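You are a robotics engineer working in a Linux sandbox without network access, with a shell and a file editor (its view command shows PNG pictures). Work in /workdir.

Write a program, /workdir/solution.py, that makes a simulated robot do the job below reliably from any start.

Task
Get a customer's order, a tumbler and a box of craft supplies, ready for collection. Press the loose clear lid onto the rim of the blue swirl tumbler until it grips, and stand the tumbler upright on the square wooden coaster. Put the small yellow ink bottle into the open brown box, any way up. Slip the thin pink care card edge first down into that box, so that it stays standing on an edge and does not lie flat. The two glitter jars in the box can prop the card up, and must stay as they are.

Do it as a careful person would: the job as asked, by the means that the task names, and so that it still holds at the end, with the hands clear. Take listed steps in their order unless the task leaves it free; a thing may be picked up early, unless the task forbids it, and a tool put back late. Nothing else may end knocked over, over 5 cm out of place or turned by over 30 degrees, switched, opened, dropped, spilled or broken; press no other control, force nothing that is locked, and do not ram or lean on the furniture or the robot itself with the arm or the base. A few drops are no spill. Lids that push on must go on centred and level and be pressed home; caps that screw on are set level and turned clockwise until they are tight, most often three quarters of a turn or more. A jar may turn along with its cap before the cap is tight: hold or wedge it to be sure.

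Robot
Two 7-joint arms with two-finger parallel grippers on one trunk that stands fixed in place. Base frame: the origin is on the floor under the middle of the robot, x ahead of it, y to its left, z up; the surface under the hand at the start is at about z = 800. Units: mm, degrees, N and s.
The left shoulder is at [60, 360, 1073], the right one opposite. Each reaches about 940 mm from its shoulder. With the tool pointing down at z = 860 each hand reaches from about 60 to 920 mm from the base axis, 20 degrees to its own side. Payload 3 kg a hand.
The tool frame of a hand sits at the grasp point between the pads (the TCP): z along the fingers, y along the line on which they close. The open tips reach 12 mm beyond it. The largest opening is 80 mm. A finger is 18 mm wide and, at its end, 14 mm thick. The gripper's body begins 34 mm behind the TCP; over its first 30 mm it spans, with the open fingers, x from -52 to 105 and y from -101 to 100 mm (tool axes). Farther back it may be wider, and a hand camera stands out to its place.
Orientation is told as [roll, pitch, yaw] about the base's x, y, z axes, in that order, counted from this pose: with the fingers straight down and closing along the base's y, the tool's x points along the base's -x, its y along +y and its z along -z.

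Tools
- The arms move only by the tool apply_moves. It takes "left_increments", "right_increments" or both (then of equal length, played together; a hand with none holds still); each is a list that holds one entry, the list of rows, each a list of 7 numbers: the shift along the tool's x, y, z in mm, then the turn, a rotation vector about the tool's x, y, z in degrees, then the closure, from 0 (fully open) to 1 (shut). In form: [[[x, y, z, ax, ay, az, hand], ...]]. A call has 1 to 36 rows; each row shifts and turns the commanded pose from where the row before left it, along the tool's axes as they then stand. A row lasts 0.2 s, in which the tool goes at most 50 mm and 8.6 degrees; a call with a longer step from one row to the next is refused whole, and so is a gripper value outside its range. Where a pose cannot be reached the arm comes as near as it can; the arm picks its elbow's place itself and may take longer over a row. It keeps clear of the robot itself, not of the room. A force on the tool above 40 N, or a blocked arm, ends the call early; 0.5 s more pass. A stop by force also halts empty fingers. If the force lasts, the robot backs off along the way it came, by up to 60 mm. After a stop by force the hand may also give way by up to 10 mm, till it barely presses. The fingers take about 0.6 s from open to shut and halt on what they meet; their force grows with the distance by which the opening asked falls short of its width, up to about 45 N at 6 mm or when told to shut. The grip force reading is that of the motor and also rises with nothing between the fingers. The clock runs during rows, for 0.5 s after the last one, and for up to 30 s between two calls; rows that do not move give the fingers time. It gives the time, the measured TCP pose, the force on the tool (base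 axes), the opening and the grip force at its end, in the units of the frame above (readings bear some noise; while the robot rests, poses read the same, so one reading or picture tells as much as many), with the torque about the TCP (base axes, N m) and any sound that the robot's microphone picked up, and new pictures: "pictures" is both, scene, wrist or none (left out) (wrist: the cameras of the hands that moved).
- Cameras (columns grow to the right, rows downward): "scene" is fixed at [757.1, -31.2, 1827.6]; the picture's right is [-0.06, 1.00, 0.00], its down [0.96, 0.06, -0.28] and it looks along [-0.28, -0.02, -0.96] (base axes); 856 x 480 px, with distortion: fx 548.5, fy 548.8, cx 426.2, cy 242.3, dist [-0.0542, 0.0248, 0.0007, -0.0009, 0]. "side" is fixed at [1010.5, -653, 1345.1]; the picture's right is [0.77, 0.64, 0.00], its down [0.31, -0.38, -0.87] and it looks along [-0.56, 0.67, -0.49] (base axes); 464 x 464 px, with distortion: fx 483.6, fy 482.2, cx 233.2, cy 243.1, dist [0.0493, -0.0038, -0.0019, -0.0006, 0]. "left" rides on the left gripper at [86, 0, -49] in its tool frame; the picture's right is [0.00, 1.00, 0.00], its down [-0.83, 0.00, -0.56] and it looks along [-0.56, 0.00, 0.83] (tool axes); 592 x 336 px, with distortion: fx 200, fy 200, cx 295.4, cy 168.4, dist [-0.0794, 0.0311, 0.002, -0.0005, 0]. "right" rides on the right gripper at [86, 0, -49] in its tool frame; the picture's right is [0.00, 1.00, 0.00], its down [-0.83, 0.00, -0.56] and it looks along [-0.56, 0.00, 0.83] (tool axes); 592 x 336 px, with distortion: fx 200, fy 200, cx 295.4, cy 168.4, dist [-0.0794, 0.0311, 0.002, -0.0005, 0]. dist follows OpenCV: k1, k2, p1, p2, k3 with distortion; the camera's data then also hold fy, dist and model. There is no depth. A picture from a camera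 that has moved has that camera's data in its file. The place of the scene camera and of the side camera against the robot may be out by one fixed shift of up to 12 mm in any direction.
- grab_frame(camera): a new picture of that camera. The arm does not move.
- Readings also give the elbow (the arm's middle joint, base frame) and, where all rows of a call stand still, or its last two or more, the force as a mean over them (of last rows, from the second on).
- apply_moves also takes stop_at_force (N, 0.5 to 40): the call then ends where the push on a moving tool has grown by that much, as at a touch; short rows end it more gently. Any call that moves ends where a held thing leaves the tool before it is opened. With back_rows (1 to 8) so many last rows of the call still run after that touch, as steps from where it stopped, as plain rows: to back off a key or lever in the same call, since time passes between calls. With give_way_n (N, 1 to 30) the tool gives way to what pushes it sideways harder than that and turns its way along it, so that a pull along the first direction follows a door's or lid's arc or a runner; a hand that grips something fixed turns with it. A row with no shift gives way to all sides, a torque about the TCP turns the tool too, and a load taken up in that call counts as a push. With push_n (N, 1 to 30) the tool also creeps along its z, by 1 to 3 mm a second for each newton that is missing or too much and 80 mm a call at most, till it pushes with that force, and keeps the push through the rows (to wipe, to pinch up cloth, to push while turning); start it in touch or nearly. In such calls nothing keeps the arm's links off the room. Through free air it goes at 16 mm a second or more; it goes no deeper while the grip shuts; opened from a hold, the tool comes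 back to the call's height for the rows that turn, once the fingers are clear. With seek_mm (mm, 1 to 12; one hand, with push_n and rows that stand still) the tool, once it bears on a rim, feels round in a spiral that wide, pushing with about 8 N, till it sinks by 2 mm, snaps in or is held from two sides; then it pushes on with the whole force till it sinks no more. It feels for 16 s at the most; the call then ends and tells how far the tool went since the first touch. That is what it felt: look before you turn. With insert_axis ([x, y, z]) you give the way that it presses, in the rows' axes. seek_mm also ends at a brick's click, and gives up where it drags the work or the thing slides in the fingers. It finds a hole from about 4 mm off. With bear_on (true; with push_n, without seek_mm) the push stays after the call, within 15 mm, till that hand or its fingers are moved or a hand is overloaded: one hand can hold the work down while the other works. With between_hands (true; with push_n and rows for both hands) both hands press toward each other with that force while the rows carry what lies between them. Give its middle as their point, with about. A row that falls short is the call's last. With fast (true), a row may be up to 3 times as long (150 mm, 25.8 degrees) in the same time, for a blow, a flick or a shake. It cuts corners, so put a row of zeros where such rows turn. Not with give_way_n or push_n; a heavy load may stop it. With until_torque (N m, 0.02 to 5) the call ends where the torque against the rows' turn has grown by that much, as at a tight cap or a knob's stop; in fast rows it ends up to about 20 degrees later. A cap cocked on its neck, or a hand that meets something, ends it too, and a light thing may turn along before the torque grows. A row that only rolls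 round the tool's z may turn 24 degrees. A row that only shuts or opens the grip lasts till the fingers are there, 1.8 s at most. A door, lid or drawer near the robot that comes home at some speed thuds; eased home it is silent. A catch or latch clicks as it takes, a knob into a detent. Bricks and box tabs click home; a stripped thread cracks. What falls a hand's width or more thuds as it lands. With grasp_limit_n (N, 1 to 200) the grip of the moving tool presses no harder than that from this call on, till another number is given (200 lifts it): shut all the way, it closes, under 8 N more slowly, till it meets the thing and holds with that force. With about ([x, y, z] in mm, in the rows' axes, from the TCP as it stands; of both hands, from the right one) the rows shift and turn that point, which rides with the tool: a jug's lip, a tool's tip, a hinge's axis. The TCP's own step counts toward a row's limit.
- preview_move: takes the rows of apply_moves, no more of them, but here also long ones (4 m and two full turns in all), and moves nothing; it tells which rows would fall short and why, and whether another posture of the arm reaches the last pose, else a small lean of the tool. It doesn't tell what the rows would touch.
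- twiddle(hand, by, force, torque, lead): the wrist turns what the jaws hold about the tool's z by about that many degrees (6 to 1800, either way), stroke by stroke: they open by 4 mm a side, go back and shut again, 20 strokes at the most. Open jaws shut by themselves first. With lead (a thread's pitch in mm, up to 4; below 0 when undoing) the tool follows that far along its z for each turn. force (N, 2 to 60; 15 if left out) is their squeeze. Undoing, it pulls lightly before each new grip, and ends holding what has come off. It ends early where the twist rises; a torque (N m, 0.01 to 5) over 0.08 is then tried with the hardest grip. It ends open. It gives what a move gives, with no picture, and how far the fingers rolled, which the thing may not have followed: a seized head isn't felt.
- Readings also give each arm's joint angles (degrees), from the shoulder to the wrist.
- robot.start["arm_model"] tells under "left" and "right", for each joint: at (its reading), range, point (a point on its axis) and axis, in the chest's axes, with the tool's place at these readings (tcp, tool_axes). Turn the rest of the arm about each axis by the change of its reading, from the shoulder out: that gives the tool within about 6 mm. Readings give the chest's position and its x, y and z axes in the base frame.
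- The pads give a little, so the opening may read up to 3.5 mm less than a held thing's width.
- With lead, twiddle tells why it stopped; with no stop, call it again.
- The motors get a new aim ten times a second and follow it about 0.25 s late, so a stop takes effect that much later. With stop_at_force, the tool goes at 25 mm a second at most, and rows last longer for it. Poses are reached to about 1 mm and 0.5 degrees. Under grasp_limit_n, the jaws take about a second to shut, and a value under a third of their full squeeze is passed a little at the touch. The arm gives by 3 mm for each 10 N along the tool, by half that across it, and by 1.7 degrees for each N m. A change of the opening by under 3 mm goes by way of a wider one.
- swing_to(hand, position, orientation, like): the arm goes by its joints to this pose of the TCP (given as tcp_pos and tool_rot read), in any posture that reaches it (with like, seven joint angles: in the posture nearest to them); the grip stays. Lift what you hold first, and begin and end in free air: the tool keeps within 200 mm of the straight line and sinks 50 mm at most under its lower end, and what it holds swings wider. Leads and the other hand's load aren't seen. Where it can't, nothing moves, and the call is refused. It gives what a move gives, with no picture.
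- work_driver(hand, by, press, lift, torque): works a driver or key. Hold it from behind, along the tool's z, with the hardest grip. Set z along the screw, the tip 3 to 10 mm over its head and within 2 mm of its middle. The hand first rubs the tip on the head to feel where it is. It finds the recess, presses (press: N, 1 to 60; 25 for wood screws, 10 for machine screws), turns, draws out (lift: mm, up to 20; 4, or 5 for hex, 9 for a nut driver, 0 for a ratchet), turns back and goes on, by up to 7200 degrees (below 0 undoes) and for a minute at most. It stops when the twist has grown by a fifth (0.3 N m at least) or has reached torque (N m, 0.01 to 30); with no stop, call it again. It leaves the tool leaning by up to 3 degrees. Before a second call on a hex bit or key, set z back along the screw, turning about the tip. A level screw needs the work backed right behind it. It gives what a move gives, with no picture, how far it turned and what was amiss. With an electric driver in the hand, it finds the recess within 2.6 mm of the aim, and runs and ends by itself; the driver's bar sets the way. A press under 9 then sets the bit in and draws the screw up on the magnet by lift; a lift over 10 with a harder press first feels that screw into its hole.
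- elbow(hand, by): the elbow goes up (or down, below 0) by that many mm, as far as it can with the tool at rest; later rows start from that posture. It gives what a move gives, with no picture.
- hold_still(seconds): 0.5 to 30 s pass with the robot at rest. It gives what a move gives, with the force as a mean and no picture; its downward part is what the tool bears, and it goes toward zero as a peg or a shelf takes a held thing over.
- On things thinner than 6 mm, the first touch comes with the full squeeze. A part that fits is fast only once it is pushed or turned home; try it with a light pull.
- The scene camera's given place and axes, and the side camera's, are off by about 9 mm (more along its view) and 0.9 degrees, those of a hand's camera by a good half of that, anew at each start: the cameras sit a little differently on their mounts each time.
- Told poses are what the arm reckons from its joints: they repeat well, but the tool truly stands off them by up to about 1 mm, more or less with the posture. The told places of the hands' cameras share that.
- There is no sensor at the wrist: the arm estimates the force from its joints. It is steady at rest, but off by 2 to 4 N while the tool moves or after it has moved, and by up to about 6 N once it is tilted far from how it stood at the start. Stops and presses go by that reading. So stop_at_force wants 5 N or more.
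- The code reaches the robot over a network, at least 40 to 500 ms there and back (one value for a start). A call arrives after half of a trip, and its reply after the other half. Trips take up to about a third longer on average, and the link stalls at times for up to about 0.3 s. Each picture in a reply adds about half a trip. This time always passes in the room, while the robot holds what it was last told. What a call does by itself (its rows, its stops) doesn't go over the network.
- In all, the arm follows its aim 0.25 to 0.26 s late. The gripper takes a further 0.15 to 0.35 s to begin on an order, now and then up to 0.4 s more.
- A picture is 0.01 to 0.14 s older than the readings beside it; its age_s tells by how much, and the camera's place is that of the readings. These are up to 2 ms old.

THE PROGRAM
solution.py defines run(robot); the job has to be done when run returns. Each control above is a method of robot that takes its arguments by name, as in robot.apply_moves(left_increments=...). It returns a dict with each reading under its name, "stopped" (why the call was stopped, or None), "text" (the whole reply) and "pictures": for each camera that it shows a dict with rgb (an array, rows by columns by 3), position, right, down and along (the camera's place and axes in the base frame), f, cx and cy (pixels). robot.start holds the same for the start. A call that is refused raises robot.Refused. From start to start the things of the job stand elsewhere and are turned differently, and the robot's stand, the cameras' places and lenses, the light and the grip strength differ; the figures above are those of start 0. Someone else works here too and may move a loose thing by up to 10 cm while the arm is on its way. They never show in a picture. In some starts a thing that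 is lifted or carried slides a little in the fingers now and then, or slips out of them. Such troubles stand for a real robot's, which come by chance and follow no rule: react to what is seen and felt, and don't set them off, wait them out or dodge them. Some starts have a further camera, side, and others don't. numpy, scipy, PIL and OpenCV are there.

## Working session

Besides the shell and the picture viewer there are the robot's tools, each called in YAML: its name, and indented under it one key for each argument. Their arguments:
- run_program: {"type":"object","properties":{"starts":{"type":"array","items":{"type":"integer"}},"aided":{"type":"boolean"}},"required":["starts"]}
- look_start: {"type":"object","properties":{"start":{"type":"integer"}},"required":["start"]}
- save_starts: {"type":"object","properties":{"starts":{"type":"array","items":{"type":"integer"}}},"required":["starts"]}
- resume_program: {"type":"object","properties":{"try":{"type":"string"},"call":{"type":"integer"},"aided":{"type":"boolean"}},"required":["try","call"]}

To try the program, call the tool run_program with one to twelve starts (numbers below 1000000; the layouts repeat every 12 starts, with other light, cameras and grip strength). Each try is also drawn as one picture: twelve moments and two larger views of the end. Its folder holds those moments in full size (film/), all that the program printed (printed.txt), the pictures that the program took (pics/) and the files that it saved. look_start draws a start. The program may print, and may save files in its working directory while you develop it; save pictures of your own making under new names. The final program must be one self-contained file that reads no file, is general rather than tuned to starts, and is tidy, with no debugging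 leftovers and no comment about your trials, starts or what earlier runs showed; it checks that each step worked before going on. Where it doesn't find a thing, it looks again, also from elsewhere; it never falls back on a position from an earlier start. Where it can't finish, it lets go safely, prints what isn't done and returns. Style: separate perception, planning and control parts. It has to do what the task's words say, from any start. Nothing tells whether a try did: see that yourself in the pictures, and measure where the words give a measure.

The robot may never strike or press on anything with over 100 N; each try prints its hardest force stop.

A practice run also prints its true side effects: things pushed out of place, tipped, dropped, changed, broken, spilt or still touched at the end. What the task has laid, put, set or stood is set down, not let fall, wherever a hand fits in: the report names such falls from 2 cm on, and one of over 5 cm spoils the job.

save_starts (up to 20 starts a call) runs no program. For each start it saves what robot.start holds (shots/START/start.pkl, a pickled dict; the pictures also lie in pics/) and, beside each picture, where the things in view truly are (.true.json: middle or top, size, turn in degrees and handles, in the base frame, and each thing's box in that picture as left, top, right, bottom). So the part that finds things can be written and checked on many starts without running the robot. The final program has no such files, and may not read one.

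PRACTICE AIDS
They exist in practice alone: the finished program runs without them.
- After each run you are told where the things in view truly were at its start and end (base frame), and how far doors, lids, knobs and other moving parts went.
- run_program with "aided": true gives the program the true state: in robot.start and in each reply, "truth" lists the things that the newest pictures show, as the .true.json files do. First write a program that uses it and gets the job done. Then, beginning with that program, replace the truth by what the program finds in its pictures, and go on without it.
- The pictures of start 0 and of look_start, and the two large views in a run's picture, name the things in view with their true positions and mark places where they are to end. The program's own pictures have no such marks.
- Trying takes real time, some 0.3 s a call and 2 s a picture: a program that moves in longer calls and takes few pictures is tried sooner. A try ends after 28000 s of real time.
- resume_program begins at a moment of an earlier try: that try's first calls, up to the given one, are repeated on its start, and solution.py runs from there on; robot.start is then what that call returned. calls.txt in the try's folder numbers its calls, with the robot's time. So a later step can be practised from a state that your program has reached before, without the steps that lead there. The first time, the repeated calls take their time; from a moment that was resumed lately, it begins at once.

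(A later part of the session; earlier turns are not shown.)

```bash
cd /workdir; ls; ls dev dev/src runs; cat runs/014_start28/trace.txt | cut -c1-220
```

```text
dev
pics
runs
shots
solution.py
start0
dev:
build.sh
collect.py
data.py
hook.py
kin.py
lib0.py
list.py
load.py
m.png
m2.png
m3.png
mont.py
mounts.pkl
overlay.py
scenes0.png
scenes1.png
src
t1.py
t2.py
t_bot.py
t_cal.py
t_col.py
t_edge.py
t_fit.py
t_lid.py
t_sur.py

dev/src:
00_head.py
10_things.py
20_view.py
22_fit.py
24_find.py
30_planning.py
40_control.py
50_bench.py
60_job.py

runs:
002_start0
003_start4
004_start4
005_start4
006_start4
007_start4
008_start4
009_start4
010_start4
011_start4
012_start20
012_start21
012_start22
012_start23
013_start24
013_start25
013_start26
013_start27
013_start28
013_start29
013_start30
013_start31
014_start25
014_start28
[6]    at right [ 538.6 -328.5 1160.4    0.1   -0.1    0. ] [  3. -15.   1. 122.   0.  73.   4.]
[8]    see tumbler (array([ 537.7, -329.2,    0. ]), 'q 0.99', 'err', array([-1.3, -5.2]))
[8]    see tumbler (array([ 537.7, -329.2,    0. ]), 'q 0.99', 'err', array([-1.3, -5.2]))
[9]    at right [ 537.5 -328.7 1060.3   -0.1    0.1  -45. ] [ -1. -11.   5. 133.   1.  58.  48.]
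[11]    see tumbler (array([ 533.6, -326.6,    0. ]), 'q 0.99', 'err', array([-5.4, -2.6]))
[11]    see tumbler (array([ 533.6, -326.6,    0. ]), 'q 0.99', 'err', array([-5.4, -2.6]))
[12]    at right [ 533.3 -326.4 1060.7   -0.2   -0.1   60.1] [  9. -12.  -4. 134.  -1.  58. -55.]
[14]    see tumbler (array([ 542.2, -327.1,    0. ]), 'q 1.00', 'err', array([ 3.2, -3.1]))
[14]    see tumbler (array([ 542.2, -327.1,    0. ]), 'q 1.00', 'err', array([ 3.2, -3.1]))
[15]    at right [ 541.7 -327.3 1060.1    0.1    0.1  165.1] [  18.  -11.  -14.  132.   -3.   58. -159.]
[17]    see tumbler (array([ 540.3, -319.7,    0. ]), 'q 1.00', 'err', array([1.3, 4.3]))
[17]    see tumbler (array([ 540.3, -319.7,    0. ]), 'q 1.00', 'err', array([1.3, 4.3]))
[18]    at right [536.7 -60.1 950.7   0.1   0.1   0.3] [ 22.  12.  10. 123.  -3.  46.  34.]
[20]    see lid (array([539.7, -50.2,  -0. ]), 'q 0.69', 'err', array([-0.3, -0.2]))
[21]    at right [539.2 -50.6 949.5   0.    0.1  -0.2] [ 23.  13.  10. 121.  -3.  46.  35.]
[23]    see lid (array([539.9, -50.2,  -0. ]), 'q 0.73', 'err', array([-0.1, -0.2]))
[39]       true lid [540. -50. 837. -90.   0.]  in right [-1.   0.1 13.2] w 73.8
[40]       true lid [ 574. -325. 1094.  -90.    0.]  in right [-0.4  0.  12.8] w 73.8
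[40]    at right [ 573.6 -325.  1106.8   -0.1    0.    -0. ] [  8.  -7.  -4. 121.  -1.  66.   4.]
[42]    see tumbler (array([ 538.8, -323.6,    0. ]), 'q 1.00', 'err', array([-0.2,  0.4]))
[43]       true lid [ 538. -323. 1047.  -90.    0.]  in right [-0.1  0.4 13.7] w 73.8
[44]       true lid [ 539. -323. 1030.  -90.    0.]  in right [-0.2  0.6 13.2] w 73.8
[45]       true lid [ 539. -323. 1024.  -90.    1.]  in right [-0.3  0.6 13. ] w 73.8
[45]        apply_moves stopped: stopped in row 10 (right hand): the force on the tool changed by as much as was asked; the commanded pose now lies on the row's line, as far along as the tool got heard: None
[45] seat height 5.899863522841315 [ 0.4 -0.1]
[46]       true lid [ 539. -324. 1018.  -90.    0.]  in right [-0.5 -0.1 13. ] w 73.8
[46]        apply_moves stopped: stopped in row 5 (right hand): it sank and bears again, or is held from two sides; the commanded pose is now the measured one heard: None
[46] ['the right tool went since the first touch: [-0.7, -0.5, -6.0]', 'stopped in row 5 (right hand): it sank and bears again, or is held from two sides; the commanded pose is now the measured one']
[46] seek height -0.10013647715868501 [ 0.1 -0.3] stopped in row 5 (right hand): it sank and bears again, or is held from two sides; the commanded pose is now the measured one
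[47]        apply_moves stopped: None heard: snap
[49]    at right [ 538.6 -323.7 1061.8   -0.1    0.    -0. ] [  8. -11.  -3. 132.  -1.  58.   5.]
[52]        apply_moves stopped: stopped in row 9 (right hand): the force on the tool changed by as much as was asked; the commanded pose now lies on the row's line, as far along as the tool got heard: None
[52] press height -0.3999999999998636 snap
[53] pressed -0.3999999999998636 [-2.8 -3.  12.8] snap
[56]    at right [ 538.7 -323.2 1070.5   -0.2    0.1   -0.1] [  8. -11.  -3. 131.  -1.  60.   5.]
[58]    see tumbler None
[58] SETBACK stand_tumbler the tumbler is not where it was thought to be
[66]    at left [ 430.4  149.6 1099.    -0.     0.1    0.1] [ 13. -23.  15. 138.   7.  65.  24.]
[69]    at right [ 430.3 -199.8 1099.7   -0.1   -0.    -0.1] [ 12. -27.  11. 141.   5.  66.  19.]
[72]    at left [ 600.6  379.5 1099.3    0.1    0.5  -60.2] [ 13.  -2. -15. 117.  -1.  65. -61.]
[75]    at right [ 600.2 -419.  1099.3    0.1    0.    60.4] [ 12.  -2. -18. 116.  -1.  66. -66.]
[78]    at left [ 659.7   99.6 1100.2   -0.1   -0.1 -139.9] [  26.   18.   -4.   90.    1.   72. -117.]
[81]    at right [ 660.3 -220.3 1098.9    0.3    0.1  140.3] [  25.   11.  -12.  100.    2.   69. -129.]
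[82] SETBACK stand_tumbler the tumbler is nowhere to be seen
[90]    at left [ 431.3  150.1 1100.3    0.    -0.1   -0.1] [ 14. -23.  14. 138.   6.  65.  24.]
[93]    at right [ 430.6 -199.5 1100.4    0.     0.2   -0.2] [ 13. -27.  10. 141.   5.  66.  20.]
[96]    at left [ 600.7  379.8 1099.6    0.2    0.2  -60. ] [ 16.  -2. -18. 117.  -1.  65. -61.]
[99]    at right [ 600.3 -418.8 1100.1   -0.2   -0.1   60.4] [ 15.  -2. -21. 117.  -1.  65. -66.]
[102]    at left [ 659.8   99.9 1098.9   -0.3    0.1 -140.2] [  28.   18.   -5.   90.    2.   72. -118.]
[105]    at right [ 659.5 -219.1 1100.    -0.3    0.   140. ] [  25.   11.  -13.  101.    3.   69. -129.]
[106] SETBACK stand_tumbler the tumbler is nowhere to be seen
[108] END {'tumbler': array([ 539., -324.,  908., -177.,    0.]), 'coaster': array([ 654., -236.,  806.,  -85.,    0.]), 'bottle': array([620., 290., 843.,   0.,   0.]), 'box': array([700.,  50., 844., -90.,   0.]), 'car
```

```bash
cd /workdir/dev; cat src/00_head.py src/10_things.py src/20_view.py src/22_fit.py
```

```text
"""Gets a tumbler and a box of craft supplies ready for collection.

The parts, in this order: what is known of the things, perception, planning, control, the job.
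Units are mm, degrees and N. A pose is [x, y, z, roll, pitch, yaw] of a hand's grasp point in
the base frame; its yaw is not wrapped, so that it also tells which way the wrist is wound.
"""
import itertools
from dataclasses import dataclass, field

import cv2
import numpy as np
from scipy.ndimage import map_coordinates, maximum_filter
from scipy.optimize import least_squares
from scipy.spatial.transform import Rotation

TABLE = 800.0


class Setback(Exception):
    """A step did not work out; it may be tried again."""


def tool_axes(pose):
    return Rotation.from_euler("xyz", pose[3:], degrees=True).as_matrix() * [-1, 1, -1]


def make_pose(xy, z, yaw, pitch=0.0, roll=0.0):
    return np.array([xy[0], xy[1], z, roll, pitch, yaw], float)


def shifted(pose, offset):
    return pose + np.r_[offset, np.zeros(6 - len(offset))]


def raised(pose, by):
    return shifted(pose, [0, 0, by])


def at_height(pose, z):
    return raised(pose, z - pose[2])


def heading(angle):
    return np.array([np.cos(np.radians(angle)), np.sin(np.radians(angle))])


def turn_matrix(angle):
    return np.column_stack([heading(angle), heading(angle + 90)])


def wrap(angle, period=360.0):
    return (angle + period / 2) % period - period / 2


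def distance(a, b):
    return float(np.linalg.norm(np.subtract(a, b)))


def between(start, goal, step, turn):
    """The poses from start (left out) to goal, at most step mm and turn degrees apart."""
    change = goal - start
    count = max(1.0, np.linalg.norm(change[:3]) / step, np.abs(change[3:]).sum() / turn)
    count = int(np.ceil(count))
    return [start + change * (i + 1) / count for i in range(count)]


# ----------------------------------------------------------------------------------------------
# The things
# ----------------------------------------------------------------------------------------------

def ramp(value, zero, one):
    return np.clip((value - zero) / (one - zero), 0, 1)


CUES = {
    "pink": lambda v: ramp(v.red + v.blue, 0.05, 0.5),
    "wood": lambda v: ramp(-v.blue, 0.0, 0.25) * ramp(v.light, -1.1, -0.7),
    "brown": lambda v: ramp(-v.blue - 0.2 * np.minimum(v.light, 0), 0.05, 0.5),
    "yellow": lambda v: ramp(-v.blue - v.red, 0.2, 0.5),
    "blue": lambda v: ramp(v.blue - v.red, 0.05, 0.25),
    "white": lambda v: ramp(v.light + np.minimum(v.blue, 0), -1.0, -0.25),
    "black": lambda v: ramp(np.exp(v.light), 0.45, 0.1),
    "dark": lambda v: ramp(np.exp(v.light), 0.7, 0.2),
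    "cap": lambda v: ramp(v.light, -0.6, -1.1) * ramp(np.hypot(v.red, v.blue), 0.4, 0.25),
    "grey": lambda v: ramp(np.hypot(v.red + 0.04, v.blue), 0.2, 0.12) * ramp(v.light, -0.95, -0.7),
    "smoky": lambda v: np.clip(-v.light - 3 * np.clip(v.red, -0.2, 0.1), -0.8, 1.5) / 0.25,
}


@dataclass(frozen=True)
class Shape:
    """An upright disc (radius) or rectangle (half sides) between two heights. Its cue is about 1
    higher inside it than round it, and the cue fill holds for most of its inside. A place of it
    is [x, y, yaw]."""
    name: str
    cue: str
    fill: str
    low: float
    top: float
    radius: float = 0.0
    half: tuple = (0.0, 0.0)
    band: float = 5.0  # how far inside and outside the outline the cue is compared

    def outline(self, place, count):
        """Points on the outline and the outward directions there."""
        if self.radius:
            normals = heading(np.arange(count) * 360 / count).T
            return place[:2] + normals * self.radius, normals
        along = np.tile(np.linspace(-0.85, 0.85, count // 4), 4)[:, None]
        normals = np.repeat(heading(np.arange(4) * 90.0).T, count // 4, axis=0)
        points = (normals + along * normals[:, ::-1]) * self.half
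        turn = turn_matrix(place[2]).T
        return place[:2] + points @ turn, normals @ turn

    def yaws(self):
        return [0.0] if self.radius else np.arange(0, 90 if self.half[0] == self.half[1] else 180, 7.5)


TUMBLER_RADIUS = 37.0
RIM = Shape("tumbler", "black", "dark", TABLE + 217, TABLE + 217, radius=33.0)
LID = Shape("lid", "smoky", "grey", TABLE + 8, TABLE + 15, radius=37.0, band=3.5)
COASTER = Shape("coaster", "wood", "wood", TABLE + 12, TABLE + 12, half=(50.0, 50.0))
CARD = Shape("card", "pink", "pink", TABLE + 1, TABLE + 2, half=(63.5, 38.0))
BOX = Shape("box", "brown", "brown", TABLE, TABLE + 88, half=(125.0, 50.0))
JAR = Shape("jar", "white", "white", TABLE + 83, TABLE + 93, radius=19.0, band=4.0)
CAP = Shape("bottle", "dark", "dark", TABLE + 56, TABLE + 70, radius=10.7)


# ----------------------------------------------------------------------------------------------
# Perception
# ----------------------------------------------------------------------------------------------

class Camera:
    """A camera's lens and place. The mount corrects the place that the robot tells: a shift
    (mm) along and a turn (degrees) about the camera's own axes."""

    def __init__(self, picture, mount=None):
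        self.picture = picture
        self.position = np.array(picture["position"], float)
        self.axes = np.array([picture["right"], picture["down"], picture["along"]], float).T
        if mount is not None:
            self.position = self.position + self.axes @ mount[:3]
            self.axes = self.axes @ Rotation.from_rotvec(mount[3:], degrees=True).as_matrix()
        self.focal = np.array([picture["f"], picture.get("fy", picture["f"])], float)
        self.middle = np.array([picture["cx"], picture["cy"]], float)
        self.lens = np.array(picture.get("dist", np.zeros(5)), float)

    def distort(self, x, y):
        k1, k2, p1, p2, k3 = self.lens
        r2 = x * x + y * y
        gain = 1 + r2 * (k1 + r2 * (k2 + r2 * k3))
        return np.stack([x * gain + 2 * p1 * x * y + p2 * (r2 + 2 * x * x),
                         y * gain + 2 * p2 * x * y + p1 * (r2 + 2 * y * y)], -1)

    def project(self, points):
        """Pixels of points; those behind the camera fall far outside the picture."""
        local = (points - self.position) @ self.axes
        depth = np.maximum(local[..., 2], 1e-3)
        x, y = (np.clip(local[..., i] / depth, -3, 3) for i in (0, 1))
        return self.distort(x, y) * self.focal + self.middle

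    def onto_plane(self, pixels, z):
        """The xy at which the pixels' rays meet the height z."""
        wanted = (pixels - self.middle) / self.focal
        ideal = wanted
        for _ in range(8):
            ideal = ideal + wanted - self.distort(ideal[..., 0], ideal[..., 1])
        rays = ideal @ self.axes[:, :2].T + self.axes[:, 2]
        return self.position[:2] + rays[..., :2] * ((z - self.position[2]) / rays[..., 2])[..., None]


def lift(xy, z):
    xy = np.asarray(xy, float)
    return np.concatenate([xy, np.broadcast_to(z, xy.shape[:-1])[..., None]], -1)


def upright_corners(xy, radius, low, top):
    """Points round both ends of an upright cylinder."""
    ring = xy[:2] + heading(np.arange(0, 360, 20.0)).T * radius
    return np.vstack([lift(ring, low), lift(ring, top)])


def sample(image, pixels):
    """The image at the pixels; nan outside it."""
    return map_coordinates(image, [pixels[..., 1], pixels[..., 0]], order=1, cval=np.nan)


def grid(x, y):
    return np.stack(np.meshgrid(x, y, indexing="ij"), -1)


class View:
    """A picture as three maps, all logarithms of ratios to the table's colour: light, red
    (against green) and blue (against green). Where the robot hides the scene, clear is 0."""

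    def __init__(self, picture, mount=None):
        self.camera = Camera(picture, mount)
        colour = np.log(cv2.GaussianBlur(picture["rgb"].astype(np.float32), (0, 0), 0.7) + 6)
        maps = (colour.mean(axis=2), colour[..., 0] - colour[..., 1],
                colour[..., 2] - colour[..., 1])
        spots = self.camera.project(lift(grid(np.arange(450, 1000, 8), np.arange(-600, 600, 8)),
                                         TABLE))
        found = np.array([sample(m, spots).ravel() for m in maps])
        found = found[:, np.isfinite(found[0])]
        if found.shape[1] < 200:
            found = np.array([m[::4, ::4].ravel() for m in maps])
        grey = found[:, np.hypot(found[1], found[2]) <= max(0.3, np.percentile(np.hypot(found[1], found[2]), 20))]
        table = np.median(grey[:, grey[0] >= np.percentile(grey[0], 40)], axis=1)
        self.light, self.red, self.blue = (m - t for m, t in zip(maps, table))
        self.clear = np.ones(colour.shape[:2], np.uint8)
        self.cues = {}

    def hide(self, points):
        """Marks what lies behind the convex body with these points as unseen."""
        hull = cv2.convexHull(self.camera.project(points).round().astype(np.int32))
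        cv2.fillConvexPoly(self.clear, hull, 0)

    def cue(self, name):
        if name not in self.cues:
            self.cues[name] = CUES[name](self).astype(np.float32)
        return np.where(self.clear, self.cues[name], np.float32(np.nan))

    def cue_at(self, name, xy, z):
        return sample(self.cue(name), self.camera.project(lift(xy, z)))


@dataclass
class Sighting:
    """A shape fitted to a view, with the edge pixels that bear the fit out."""
    place: np.ndarray
    quality: float  # 0 to 1
    edges: dict = field(default_factory=dict)
    jars: list = field(default_factory=list)


CELL = 2.5


def mean_seen(values, otherwise=0.0):
    seen = np.isfinite(values)
    return float(values[seen].mean()) if seen.any() else otherwise


def region_cells(region):
    (x0, x1), (y0, y1) = region
    return grid(np.arange(x0, x1, CELL), np.arange(y0, y1, CELL))


def around(xy, reach):
    return (xy[0] - reach, xy[0] + reach), (xy[1] - reach, xy[1] + reach)


def peaks(score, count, least):
    rows, columns = np.nonzero((score == maximum_filter(score, 9)) & (score > least))
    order = np.argsort(-score[rows, columns])[:count]
    return list(zip(rows[order], columns[order]))


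def propose(view, shape, region, count=4):
    """Rough places at which the cue drops across the shape's outline all round."""
    pad = int((shape.radius + np.hypot(*shape.half) + shape.band) / CELL) + 2
    cells = region_cells(np.array(region) + [-pad * CELL, pad * CELL])
    top = view.cue_at(shape.cue, cells, (shape.low + shape.top) / 2)
    rows, columns = top.shape[0] - 2 * pad, top.shape[1] - 2 * pad

    def window(point):
        i, j = np.round(point / CELL).astype(int) + pad
        return top[i:i + rows, j:j + columns]

    yaws, scores = shape.yaws(), []
    for yaw in yaws:
        total, seen = np.zeros((2, rows, columns), np.float32)
        for point, normal in zip(*shape.outline(np.array([0, 0, yaw]), 24)):
            drop = window(point - normal * shape.band) - window(point + normal * shape.band)
            known = np.isfinite(drop)
            total += np.where(known, np.clip(drop, -0.3, 0.7), 0)
            seen += known
        scores.append(total / np.maximum(seen, 14) / 0.7)
    best, turn = np.max(scores, axis=0), np.argmax(scores, axis=0)
    return [np.r_[cells[i + pad, j + pad], yaws[turn[i, j]]] for i, j in peaks(best, count, 0.25)]


def trace_edges(view, shape, place, reach):
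    """Looks across the outline for the steepest drop of the cue, up to reach pixels away."""
    points, normals = shape.outline(place, 96)
    camera = view.camera
    facing = np.sum(normals * (camera.position[:2] - points), axis=1) > 0
    z = np.where(facing, shape.low, shape.top)
    start = camera.project(lift(points, z))
    across = camera.project(lift(points + normals, z)) - start
    along = camera.project(lift(points + normals[:, ::-1] * [-1, 1], z)) - start
    scale = np.abs(across[:, 0] * along[:, 1] - across[:, 1] * along[:, 0])
    scale = np.maximum(scale / np.maximum(np.linalg.norm(along, axis=1), 1e-6), 0.05)
    steps = np.arange(-reach - 2, reach + 2.01, 0.25)
    offsets = steps / scale[:, None]
    profile = view.cue_at(shape.cue, points[:, None] + normals[:, None] * offsets[..., None],
                          z[:, None])
    visible = np.isfinite(profile).all(axis=1)
    profile = np.nan_to_num(profile)
    slope = profile[:, 4:-12] - profile[:, 12:-4]
    steps = steps[8:-8]
    best = np.argmax(slope * (1 - 0.4 * (steps / reach) ** 2), axis=1)
    rows = np.arange(len(points))
    crest = np.maximum(slope - 0.7 * slope[rows, best, None], 0)
    crest *= np.abs(steps - steps[best, None]) <= 1.5
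    offset = (crest @ steps) / np.maximum(crest.sum(axis=1), 1e-9) / scale
    strong = visible & (slope[rows, best] > 0.1) & (profile[rows, best] - profile[rows, best + 16] > 0.2)
    return dict(points=points, normals=normals, z=z, scale=scale, offset=offset,
                visible=visible, strong=strong)


def fit(view, shape, place, reaches=(6, 3, 2)):
    """Draws the shape's outline onto the edges near a rough place."""
    place = np.array(place, float)
    for reach in reaches:
        edges = trace_edges(view, shape, place, reach)
        normals, arms, scale = edges["normals"], edges["points"] - place[:2], edges["scale"]
        turning = np.radians(arms[:, 0] * normals[:, 1] - arms[:, 1] * normals[:, 0])
        system = np.column_stack([normals, turning, np.ones(len(arms))]) * scale[:, None]
        wanted, change = edges["offset"] * scale, np.zeros(4)
        for width in np.geomspace(reach, 0.6, 5):
            weight = edges["strong"] / (1 + ((wanted - system @ change) / width) ** 2) ** 2
            change = np.linalg.solve((system.T * weight) @ system + np.diag([0.01, 0.01, 0.01, 1.0]),
                                     (system.T * weight) @ wanted)
        place += change[:3]
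    good = edges["strong"] & (np.abs(wanted - system @ change) < np.maximum(0.9, 1.0 * scale))
    found = edges["points"] + normals * edges["offset"][:, None]
    kept = dict(pixels=view.camera.project(lift(found, edges["z"]))[good], z=edges["z"][good],
                scale=scale[good], index=np.flatnonzero(good))
    inside = place[:2] + arms * np.array([0.3, 0.55, 0.8])[:, None, None]
    filled = mean_seen(view.cue_at(shape.fill, inside, shape.top))
    quality = good.mean() / max(edges["visible"].mean(), 0.55) * ramp(filled, 0.3, 0.65)
    return Sighting(place, quality * ramp(abs(change[3]) * scale.mean(), 4.0, 2.5), kept)


def solve_mount(shape, pictures, sightings):
    """The mount of a hand's camera with which sightings of one thing from several sides agree,
    the thing's place, and how far (pixels) the worst picture stays off."""
    def misses(values):
        points, normals = shape.outline(values[6:9], 96)
        for picture, sighting in zip(pictures, sightings):
            edges = sighting.edges
            xy = Camera(picture, values[:6]).onto_plane(edges["pixels"], edges["z"])
            if shape.radius:
                outside = np.linalg.norm(xy - values[6:8], axis=1) - shape.radius
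            else:
                outside = np.sum((xy - points[edges["index"]]) * normals[edges["index"]], axis=1)
            yield outside * edges["scale"] - values[9] - values[10] * edges["scale"]

    def residuals(values):
        spread = np.array([4, 4, 4, 0.4, 0.4, 0.4, 100, 100, 100, 0.5, 0.5])
        return np.concatenate([*misses(values), (values - first) / spread])

    first = np.r_[np.zeros(6), sightings[0].place, 0, 0]
    values = least_squares(residuals, first, loss="soft_l1").x
    return values[:6], values[6:9], max(np.sqrt(np.mean(m ** 2)) for m in misses(values))
```

```bash
cd /workdir/dev; cat src/24_find.py src/30_planning.py
```

```text
def find_flat(view, shape, region, hints):
    return [fit(view, shape, place) for place in hints + propose(view, shape, region)]


def find_tumbler(view, shape, region, hints):
    """Dark openings with a blue body under them."""
    found = find_flat(view, shape, region, hints)
    for sighting in found:
        toward = view.camera.position[:2] - sighting.place[:2]
        if np.linalg.norm(toward) > 2 * TUMBLER_RADIUS:
            bearing = np.degrees(np.arctan2(toward[1], toward[0]))
            wall = sighting.place[:2] + heading(bearing + np.linspace(-55, 55, 9)).T * 35
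            heights = TABLE + np.linspace(30, 190, 12)[:, None]
            blue = view.cue_at("blue", np.broadcast_to(wall, (12, 9, 2)), heights)
            sighting.quality *= ramp(mean_seen(blue, 0.2), 0.05, 0.25)
    return found


def find_bottle(view, shape, region, hints):
    """Spots of yellow with a black cap over them and mostly bare table round them."""
    cells = region_cells(np.array(region) + [-35, 35])
    ink, cap, bare = (np.nan_to_num(view.cue_at(cue, cells, TABLE + z), nan=unseen)
                      for cue, z, unseen in (("yellow", 27, 0), ("cap", 68, 0), ("grey", 27, 0.7)))
    ring = cv2.circle(np.zeros((27, 27), np.float32), (13, 13), 12, 1.0, 2)
    ink, cap = cv2.blur(ink, (11, 11)), cv2.blur(cap, (7, 7))
    slant = np.linalg.norm(cells - view.camera.position[:2], axis=2) / (view.camera.position[2] - TABLE)
    expected = 0.12 + 0.3 * ramp(slant, 0.1, 0.6)  # from straight above the cap hides most of the ink
    score = (ramp(ink / expected, 0.2, 1.0) * ramp(cap, 0.3, 0.8)
             * ramp(cv2.filter2D(bare, -1, ring / ring.sum()), 0.25, 0.6))
    found = []
    for i, j in peaks(score * (1 + 0.1 * ink + 0.2 * cap), 3, 0.3):
        sighting = fit(view, shape, np.r_[cells[i, j], 0], (4, 3, 2))
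        sighting.quality = score[i, j] * ramp(sighting.quality, -0.2, 0.6)
        found.append(sighting)
    return found


def find_box(view, shape, region, hints):
    """Brown boxes round two white jar lids."""
    region = np.array(region) + [-60, 60]
    lids = [fit(view, JAR, place, (4, 2, 2)) for place in propose(view, JAR, region, 6)]
    found = []
    for one, other in itertools.combinations([lid for lid in lids if lid.quality > 0.35], 2):
        span = other.place[:2] - one.place[:2]
        if 40 < np.linalg.norm(span) < 200:
            yaw = np.degrees(np.arctan2(span[1], span[0]))
            sighting = fit(view, shape, np.r_[one.place[:2] + span / 2, yaw], (8, 4, 2))
            sighting.jars = [one.place[:2], other.place[:2]]
            found.append(sighting)
    return found


def sightings(view, shape, region, hints=()):
    """Where the view may show the thing, the likeliest place first. Hints are tried as well."""
    finder = {"tumbler": find_tumbler, "bottle": find_bottle, "box": find_box}
    found = finder.get(shape.name, find_flat)(view, shape, region, list(hints))
    return sorted(found, key=lambda sighting: -sighting.quality)


WORKSPACE = ((350.0, 1080.0), (-750.0, 750.0))


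def agreed(views, shape, region=WORKSPACE):
    """The sightings that the views bear out best, with their votes, the best first."""
    seen = [sightings(view, shape, region) for view in views]
    ranked = []
    for sighting in itertools.chain(*seen):
        votes = sum(max([0] + [other.quality - 0.35 for other in found
                               if distance(other.place[:2], sighting.place[:2]) < 40])
                    for found in seen)
        if sighting.quality > 0.5:
            ranked.append((votes, sighting))
    return sorted(ranked, key=lambda entry: (-entry[0], -entry[1].quality))


@dataclass
class Edge:
    """The table's edge toward the robot: a point on it and the heading square onto the table."""
    point: np.ndarray
    inward: float

    def depth(self, xy):
        return (np.asarray(xy) - self.point) @ heading(self.inward)


def find_table_edge(views, guess, reach, width, length):
    """The straight line within reach of the guess across which the views change colour most,
    over a strip of that width and length; None if no line stands out."""
    depths, along = np.arange(-reach - width, reach + width + 1.0), np.arange(-length / 2, length / 2, 8)
    angles = guess.inward + np.arange(-4, 4.1, 0.5)
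    strength = np.zeros((len(angles), len(depths) - width))
    for view, (i, angle) in itertools.product(views, enumerate(angles)):
        pixels = view.camera.project(lift(grid(depths, along) @ turn_matrix(angle).T + guess.point, TABLE))
        change = 0
        for weight, channel in ((1, view.light), (2, view.red), (2, view.blue)):
            strip = sample(np.where(view.clear, channel, np.nan), pixels)
            change = change + weight * np.abs(cv2.blur(np.nan_to_num(strip[width:] - strip[:-width]), (5, 3)))
        line = np.minimum(change, 0.2).mean(axis=1)
        strength[i] += np.sqrt(np.maximum(line - np.median(line), 0)) / len(views)
    i, j = np.unravel_index(np.argmax(strength), strength.shape)
    crest = np.maximum(strength[i] - 0.8 * strength[i, j], 0) * (np.abs(np.arange(strength.shape[1]) - j) <= width)
    if strength[i, j] < 0.12:
        return None
    depth = np.average(depths[:-width] + width / 2, weights=crest)
    return Edge(guess.point + heading(angles[i]) * depth, angles[i])


# ----------------------------------------------------------------------------------------------
# Planning
# ----------------------------------------------------------------------------------------------

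def box_points(x, y, z, spacing=18.0):
    """Points on the surface of the box that spans the three ranges."""
    ticks = [np.linspace(a, b, int(np.ceil((b - a) / spacing)) + 1) for a, b in (x, y, z)]
    grid = np.stack(np.meshgrid(*ticks, indexing="ij"), -1)
    surface = np.ones(grid.shape[:3], bool)
    surface[1:-1, 1:-1, 1:-1] = False
    return grid[surface]


GRIPPER_BODY = np.vstack([box_points((-22, 22), (-101, 101), (-64, -34)),
                          box_points((-32, 32), (-104, 104), (-100, -64)),
                          box_points((-52, -22), (-22, 22), (-80, -34)),
                          box_points((62, 108), (-24, 24), (-85, -34))])


class ArmModel:
    """Kinematics and rough shape of one arm."""

    def __init__(self, start, side):
        model, chest = start["arm_model"][side], np.array(start["chest position"])
        self.zero = np.array(model["at"])
        self.low, self.high = np.array(model["range"], float).T
        self.low[3] = 30.0  # the elbow is stretched out here
        self.points = np.array(model["point"]) + chest
        self.axes = np.array(model["axis"]) / np.linalg.norm(model["axis"], axis=1)[:, None]
        self.cross = np.array([np.cross(np.eye(3), axis) for axis in self.axes])
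        self.tcp = np.array(model["tcp"]) + chest
        self.tool = np.array(model["tool_axes"]).T
        self.mirror = 1.0 if side == "right" else -1.0

    def forward(self, joints):
        """The tool's place and axes, and a point on each joint's axis and its direction."""
        angles = np.radians(joints - self.zero)[:, None, None]
        turns = (np.eye(3) + np.sin(angles) * self.cross
                 + (1 - np.cos(angles)) * self.cross @ self.cross)
        rotation, shift, points, axes = np.eye(3), np.zeros(3), [], []
        for turn, point, axis in zip(turns, self.points, self.axes):
            points.append(rotation @ point + shift)
            axes.append(rotation @ axis)
            rotation = rotation @ turn
            shift = points[-1] - rotation @ point
        return rotation @ self.tcp + shift, rotation @ self.tool, np.array(points), np.array(axes)

    def solve(self, pose, joints, rounds=12):
        """The nearby joint angles that give the pose, or None."""
        wanted = tool_axes(pose)
        for _ in range(rounds):
            tcp, tool, points, axes = self.forward(joints)
            error = np.r_[(pose[:3] - tcp) / 300, Rotation.from_matrix(wanted @ tool.T).as_rotvec()]
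            if np.linalg.norm(error) < 3e-3:
                return joints
            jacobian = np.vstack([np.cross(axes, tcp - points).T / 300, axes.T])
            change = jacobian.T @ np.linalg.solve(jacobian @ jacobian.T + 1e-3 * np.eye(6), error)
            change = np.degrees(change)
            joints = joints + change * min(1.0, 20 / np.abs(change).max())
        return None

    def may_reach(self, pose):
        """A quick test that rules out poses that are plainly too far off."""
        axis = tool_axes(pose)[:, 2]
        offset = pose[:3] - 207 * axis - self.points[0]
        along = offset @ axis
        return np.hypot(along, np.sqrt(offset @ offset - along ** 2) - 88) < 712

    def has_slack(self, joints, margin=8.0):
        return joints is not None and min((joints - self.low).min(),
                                          (self.high - joints).min()) > margin

    def balls(self, joints):
        """Centres and radii of balls that cover the arm from the elbow to the gripper."""
        tcp, tool, points, axes = self.forward(joints)
        elbow, wrist = points[3], points[5]
        forearm, inward = axes[4] * self.mirror, axes[5] * self.mirror
        balls = [(tcp - tool[:, 2] * back, 52) for back in (135, 170, 207, 240)]
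        balls += [(tcp - tool[:, 2] * 128 + tool[:, 1] * across, 34) for across in (-55, 55)]
        balls += [(wrist, 60), (wrist + inward * 70, 60), (elbow, 95)]
        balls += [(wrist - forearm * back + inward * out, radius)
                  for back, out, radius in ((70, 90, 45), (140, 70, 55), (210, 20, 70),
                                            (290, 0, 70))]
        return np.array([b[0] for b in balls]), np.array([b[1] for b in balls], float)


@dataclass
class Block:
    """An upright obstacle: a rectangle, widened all round by radius, up to the height top."""
    xy: np.ndarray
    top: float
    half: tuple = (0.0, 0.0)
    radius: float = 0.0
    yaw: float = 0.0

    def gaps(self, points):
        beyond = np.abs((points[:, :2] - self.xy) @ turn_matrix(self.yaw)) - self.half
        side = (np.linalg.norm(np.maximum(beyond, 0), axis=1)
                + np.minimum(beyond.max(axis=1), 0) - self.radius)
        above = points[:, 2] - self.top
        return (np.hypot(np.maximum(side, 0), np.maximum(above, 0))
                + np.minimum(np.maximum(side, above), 0))


@dataclass
class Balls:
    """An obstacle made of balls."""
    centres: np.ndarray
    radii: np.ndarray

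    def gaps(self, points):
        return (np.linalg.norm(points[:, None] - self.centres, axis=2) - self.radii).min(axis=1)


def least_gap(points, obstacles, radii=0.0):
    return min([np.inf] + [(obstacle.gaps(points) - radii).min() for obstacle in obstacles])


def gripper_gap(pose, obstacles):
    return least_gap(GRIPPER_BODY @ tool_axes(pose).T + pose[:3], obstacles)


def rehearse(model, joints, route, obstacles):
    """The least room that the arm has along the route; minus infinity if it cannot follow it."""
    room = np.inf
    for start, goal in zip(route, route[1:]):
        for pose in between(start, goal, 60, 20):
            joints = model.solve(pose, joints)
            if not model.has_slack(joints):
                return -np.inf
            centres, radii = model.balls(joints)
            room = min(room, gripper_gap(pose, obstacles), least_gap(centres, obstacles, radii))
    return room


CLUTTER = TABLE + 120  # what is carried stays above this, to clear the things that are not tracked
EMPTY = 50.0  # how far an empty hand is taken to hang down from its grasp point


def route_over(start, goal, blocks, hang):
    """The way up, across and down for a hand whose load hangs down that far."""
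    change = np.abs(goal - start)
    if np.hypot(*change[:2]) < 20 and change[3:].max() < 5:
        return [goal]
    line = lift(np.linspace(start[:2], goal[:2], 12), TABLE)
    height = hang + max([CLUTTER] + [b.top + 15 for b in blocks if b.gaps(line).min() < 140])
    return [at_height(start, max(height, start[2])), at_height(goal, max(height, goal[2])), goal]


def route_through(start, stops, blocks, hang):
    """The way to the first stop with an empty hand, and on to the others with the load."""
    route = [start]
    for i, stop in enumerate(stops):
        route += route_over(route[-1], stop, blocks, hang if i else EMPTY)
    return route


def grip_pose(point, yaw, pitch=0.0, roll=0.0, ahead=0.0):
    """The pose at which the point lies on the tool's axis, that far ahead of the grasp point."""
    pose = make_pose(point, point[2], yaw, pitch, roll)
    return shifted(pose, -ahead * tool_axes(pose)[:, 2])


def windings(yaw, period=360.0):
    """The yaws within the wrist's range that are the same as this one, the least wound first."""
    return sorted((y for y in wrap(yaw, period) + period * np.arange(-4, 5) if abs(y) < 225), key=abs)


def stances(pitches):
    """Yaws and pitches with which to take hold of a round thing, the plainest first."""
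    return [(yaw, pitch) for pitch in pitches for yaw in windings(0.0, 15.0) if abs(yaw) <= 180]
```

```bash
cd /workdir/dev; cat src/40_control.py src/50_bench.py
```

```text
# ----------------------------------------------------------------------------------------------
# Control
# ----------------------------------------------------------------------------------------------

OPEN = 80.0


class Hand:
    """One arm with its gripper and camera, and their newest readings."""

    def __init__(self, robot, side):
        self.robot, self.side = robot, side
        self.outward = 1.0 if side == "left" else -1.0
        self.model = ArmModel(robot.start, side)
        self.mount = None  # of the camera, once measured
        self.opening = OPEN  # as last asked for
        self.load = None  # the corners of what it holds, in the tool's axes
        self.sounds = ""
        self.read(robot.start, np.zeros(6))

    def read(self, reply, expected):
        self.pose = np.r_[reply[self.side + "_tcp_pos"], reply[self.side + "_tool_rot"]]
        self.pose[3:] = expected[3:] + wrap(self.pose[3:] - expected[3:])
        self.joints = np.array(reply[self.side + "_joint angles"])
        self.width = reply[self.side + "_width"]
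        self.force = np.array(reply[self.side + "_force"])
        self.sounds += str(reply.get("heard", ""))
        self.stopped = reply["stopped"]

    def play(self, poses, **options):
        """One call through the poses."""
        rows = []
        for start, goal in zip([self.pose] + poses, poses):
            axes = tool_axes(start)
            turn = Rotation.from_matrix(axes.T @ tool_axes(goal)).as_rotvec(degrees=True)
            rows.append(np.r_[axes.T @ (goal - start)[:3], turn, 1 - self.opening / OPEN].tolist())
        reply = self.robot.apply_moves(**{self.side + "_increments": [rows]}, **options)
        self.read(reply, (self.pose + poses[-1]) / 2)

    def follow(self, route, step=40.0, turn=7.0, **options):
        """Moves through the route's poses. Tells whether nothing stopped it."""
        poses = []
        for goal in route:
            poses += between(poses[-1] if poses else self.pose, goal, step, turn)
        for i in range(0, len(poses), 30):
            self.play(poses[i:i + 30], **options)
            if self.stopped:
                return False
        return True

    def move(self, *route, step=40.0, turn=7.0, **options):
        """Moves through free air."""
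        if not self.follow(route, step, turn, **options):
            raise Setback(f"the {self.side} hand was stopped: {self.stopped}")
        if distance(self.pose[:3], route[-1][:3]) > 12:
            raise Setback(f"the {self.side} hand did not get where it should")

    def settle(self, pose, within=0.4):
        """Moves to a pose close by and trims what is left over."""
        self.move(pose, step=15)
        for _ in range(3):
            if distance(self.pose[:2], pose[:2]) > within or np.abs(self.pose - pose)[3:].max() > 0.4:
                self.play([self.pose + 0.7 * (pose - self.pose)])

    def lower(self, by, force=6.0, step=4.0):
        """Goes straight down until it meets something. Tells whether it did."""
        return not self.follow([raised(self.pose, -by)], step, stop_at_force=force)

    def rise(self, by, step=20.0):
        self.move(raised(self.pose, by), step=step)

    def swing(self, pose, like):
        try:
            reply = self.robot.swing_to(hand=self.side, position=pose[:3].tolist(),
                                        orientation=wrap(pose[3:]).tolist(), like=list(map(float, like)))
        except self.robot.Refused as refusal:
            raise Setback(f"the {self.side} arm cannot swing round: {refusal}") from refusal
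        self.read(reply, pose)
        if self.stopped:
            raise Setback(f"the {self.side} hand was stopped: {self.stopped}")

    def open(self, opening=OPEN):
        self.opening, self.load = opening, None
        self.play([self.pose])

    def grip(self, force, widths):
        """Shuts the fingers on a thing whose width is in that range."""
        self.opening = 0.0
        self.play([self.pose], grasp_limit_n=force)
        self.play([self.pose] * 2)
        self.check_hold(widths)

    def check_hold(self, widths):
        if not widths[0] <= self.width <= widths[1]:
            raise Setback(f"the {self.side} hand does not hold the thing ({self.width} mm)")

    def carry(self, corners):
        """Notes that the hand now holds the thing with these corners."""
        self.load = (corners - self.pose[:3]) @ tool_axes(self.pose)

    def picture(self):
        return self.robot.grab_frame(camera=self.side)["pictures"][self.side]

    def view(self, picture=None):
        """What the hand's camera sees now, but for the hand itself and its load."""
        view = View(picture or self.picture(), self.mount)
        inner, slack = self.width / 2, 7.0 if self.mount is None else 2.5
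        parts = [box_points((-30, 24), (-100, 100), (-40, -33), 200)]
        for sign in (-1, 1):
            tip = box_points((-9 - slack, 9 + slack), (inner - slack, inner + 15 + slack),
                             (-6, 12 + slack), 50)
            root = box_points((-12, 12 + slack), (inner - slack, inner + 28 + slack), (-34, -30), 50)
            parts.append(np.vstack([tip, root]) * [1, sign, 1])
        for part in parts + ([] if self.load is None else [self.load]):
            view.hide(part @ tool_axes(self.pose).T + self.pose[:3])
        return view

    def as_obstacle(self):
        centres, radii = self.model.balls(self.joints)
        gripper = np.array([[0, -70, -60], [0, 70, -60], [0, 0, -30], [80, 0, -60]])
        return Balls(np.vstack([centres, gripper @ tool_axes(self.pose).T + self.pose[:3]]),
                     np.r_[radii, [55] * len(gripper)])


# ----------------------------------------------------------------------------------------------
# The job
# ----------------------------------------------------------------------------------------------

class Bench:
    """The two hands and what is known of the table: finds things, and gets hands to them."""

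    def __init__(self, robot):
        self.robot = robot
        self.hands = [Hand(robot, "right"), Hand(robot, "left")]
        self.places = {}  # by the thing's name, for those that stand loose on the table
        self.jars = []
        self.mistaken = []  # names and spots at which a closer look found nothing
        self.survey_views = []

    # What is in the way

    def blocks(self, *but):
        """The things on the table as obstacles, but for those named."""
        forms = {"tumbler": dict(top=RIM.top + 8, radius=TUMBLER_RADIUS),
                 "box": dict(top=JAR.top, half=BOX.half),
                 "coaster": dict(top=COASTER.top, half=COASTER.half),
                 "bottle": dict(top=TABLE + 90, radius=15.0)}
        return [Block(place[:2], yaw=place[2], **forms[name])
                for name, place in self.places.items() if name in forms and name not in but]

    def other(self, hand):
        return self.hands[hand is self.hands[0]]

    def nearest_hands(self, xy):
        return sorted(self.hands, key=lambda hand: distance(hand.model.points[0, :2], xy))

    def choose(self, options, wanted=20.0, hang=EMPTY, but=()):
        """Of the options (a hand and the poses that it is to visit), the first that leaves the
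        wanted room all the way, or else the roomiest."""
        blocks, best, most = self.blocks(*but), None, 4.0
        for hand, stops in options:
            if min(gripper_gap(stop, blocks) for stop in stops) <= most:
                continue
            if not all(hand.model.may_reach(stop) for stop in stops):
                continue
            room = rehearse(hand.model, hand.joints, route_through(hand.pose, stops, blocks, hang), blocks)
            if room >= wanted:
                return hand, stops
            if room > most + 1:
                best, most = (hand, stops), room
        if best is None:
            raise Setback("no way to reach it was found")
        return best

    # Getting about

    def park(self, hand):
        rest = make_pose((420, 450 * hand.outward), TABLE + 400, 0)
        if distance(hand.pose, rest) > 20:
            hand.move(*route_over(hand.pose, rest, self.blocks(), EMPTY))

    def travel(self, hand, pose, hang=EMPTY):
        self.park(self.other(hand))
        hand.move(*route_over(hand.pose, pose, self.blocks(), hang))

    # Finding things

    def fixed_views(self):
        return [View(self.robot.grab_frame(camera=name)["pictures"][name])
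                for name in ("scene",) if name in self.robot.start["pictures"]]

    def survey(self):
        """Looks over the table with the arms out of the way."""
        for hand in self.hands:
            self.park(hand)
        self.survey_views = [hand.view() for hand in self.hands] + self.fixed_views()

    def outlooks(self):
        """Further views of the table, one by one."""
        for xy, yaw in (((430, 150), 0), ((430, -200), 0), ((600, 380), -60), ((600, -420), 60),
                        ((660, 100), -140), ((660, -220), 140)):
            hand = self.nearest_hands(xy)[0]
            self.travel(hand, make_pose(xy, TABLE + 300, yaw))
            yield hand.view()

    def pick_out(self, shape, views, votes):
        """Notes the place on which the views agree, if there is one."""
        for count, sighting in agreed(views, shape):
            if count >= votes and not any(name == shape.name and distance(xy, sighting.place[:2]) < 40
                                          for name, xy in self.mistaken):
                self.note(shape, sighting)
                return True
        return False

    def note(self, shape, sighting):
        self.places[shape.name] = sighting.place
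        if sighting.jars:
            self.jars = sighting.jars

    def find(self, shape):
        """The thing's place; it is searched for if it is not known."""
        if shape.name not in self.places:
            self.survey()
            views, outlooks = list(self.survey_views), self.outlooks()
            while not self.pick_out(shape, views, 0.8):
                view = next(outlooks, None)
                if view is None:
                    if self.pick_out(shape, views, 0.3):
                        break
                    raise Setback(f"the {shape.name} is nowhere to be seen")
                views.append(view)
        return self.places[shape.name]

    def sight(self, view, shape, least=0.6):
        """The thing in a close view, looked for round its last place."""
        if shape is not RIM and "tumbler" in self.places:
            view.hide(upright_corners(self.places["tumbler"], TUMBLER_RADIUS + 2, TABLE, RIM.top + 8))
        last = self.places[shape.name]
        found = sightings(view, shape, around(last, 130), [last])
        if not found or found[0].quality < least:
            return None
        if shape.half[0]:
            period = 90 if shape is COASTER else 180
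            yaw = last[2] + wrap(found[0].place[2] - last[2], period)
            if abs(yaw - found[0].place[2]) > 1:
                again = fit(view, shape, np.r_[found[0].place[:2], yaw], (2,))
                found[0].place, found[0].edges = again.place, again.edges
        return found[0]

    def track(self, hand, shape, picture=None):
        """Takes the thing's place from the hand's camera. Tells by how much it has changed."""
        last = self.places[shape.name]
        sighting = self.sight(hand.view(picture), shape)
        if sighting is None:
            self.mistaken.append((shape.name, self.places.pop(shape.name)[:2]))
            raise Setback(f"the {shape.name} is not where it was thought to be")
        self.note(shape, sighting)
        return sighting.place - last

    def calibrate(self, hand, shape):
        """Measures how the hand's camera sits, from pictures of one thing taken all round."""
        if hand.mount is not None:
            return
        self.find(shape)
        pictures, seen = [], []
        low = max(shape.top + 43, TABLE + 160)
        for yaw, z in ((0, low + 100), (-45, low), (60, low), (165, low)):
            xy = self.places[shape.name][:2]
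            _, (pose,) = self.choose((hand, [make_pose(xy + heading(turned) * back, z + up, turned)])
                                     for up in (0, 50, 110) for back in (0, 30, -30)
                                     for turned in -hand.outward * yaw + np.array([0, 20, -20]))
            self.travel(hand, pose)
            hand.play([hand.pose])
            pictures.append(hand.picture())
            self.track(hand, shape, pictures[-1])
            seen.append(self.sight(hand.view(pictures[-1]), shape))
        mount, place, miss = solve_mount(shape, pictures, seen)
        if miss < 1.5:
            seen = [fit(View(picture, mount), shape, place, (3, 2)) for picture in pictures]
            mount, place, miss = solve_mount(shape, pictures, seen)
        if not miss < 1.0:
            raise Setback(f"the pictures of the {shape.name} do not agree")
        hand.mount, self.places[shape.name] = mount, place

    def approach(self, shape, plan, above, hang=EMPTY):
        """Brings a hand over the first of the poses that plan gives, and looks. If the thing is
        elsewhere by then, it plans anew. Gives the hand and that pose, set right by the look."""
        for _ in range(4):
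            hand, stops = plan()
            self.travel(hand, raised(stops[0], above), hang)
            hand.play([hand.pose])
            change = self.track(hand, shape)
            if np.hypot(*change[:2]) < 10 and abs(change[2]) < 3:
                return hand, shifted(stops[0], change[:2])
        raise Setback(f"the {shape.name} does not keep still")

    def confirm(self, hand, shape, within=4.0):
        """A last look from close by, to see that the thing has not been moved."""
        place = self.places[shape.name]
        sighting = fit(hand.view(), shape, place, (4, 3, 2))
        if sighting.quality < 0.3 or distance(sighting.place[:2], place[:2]) > within:
            raise Setback(f"the {shape.name} has been moved")
```

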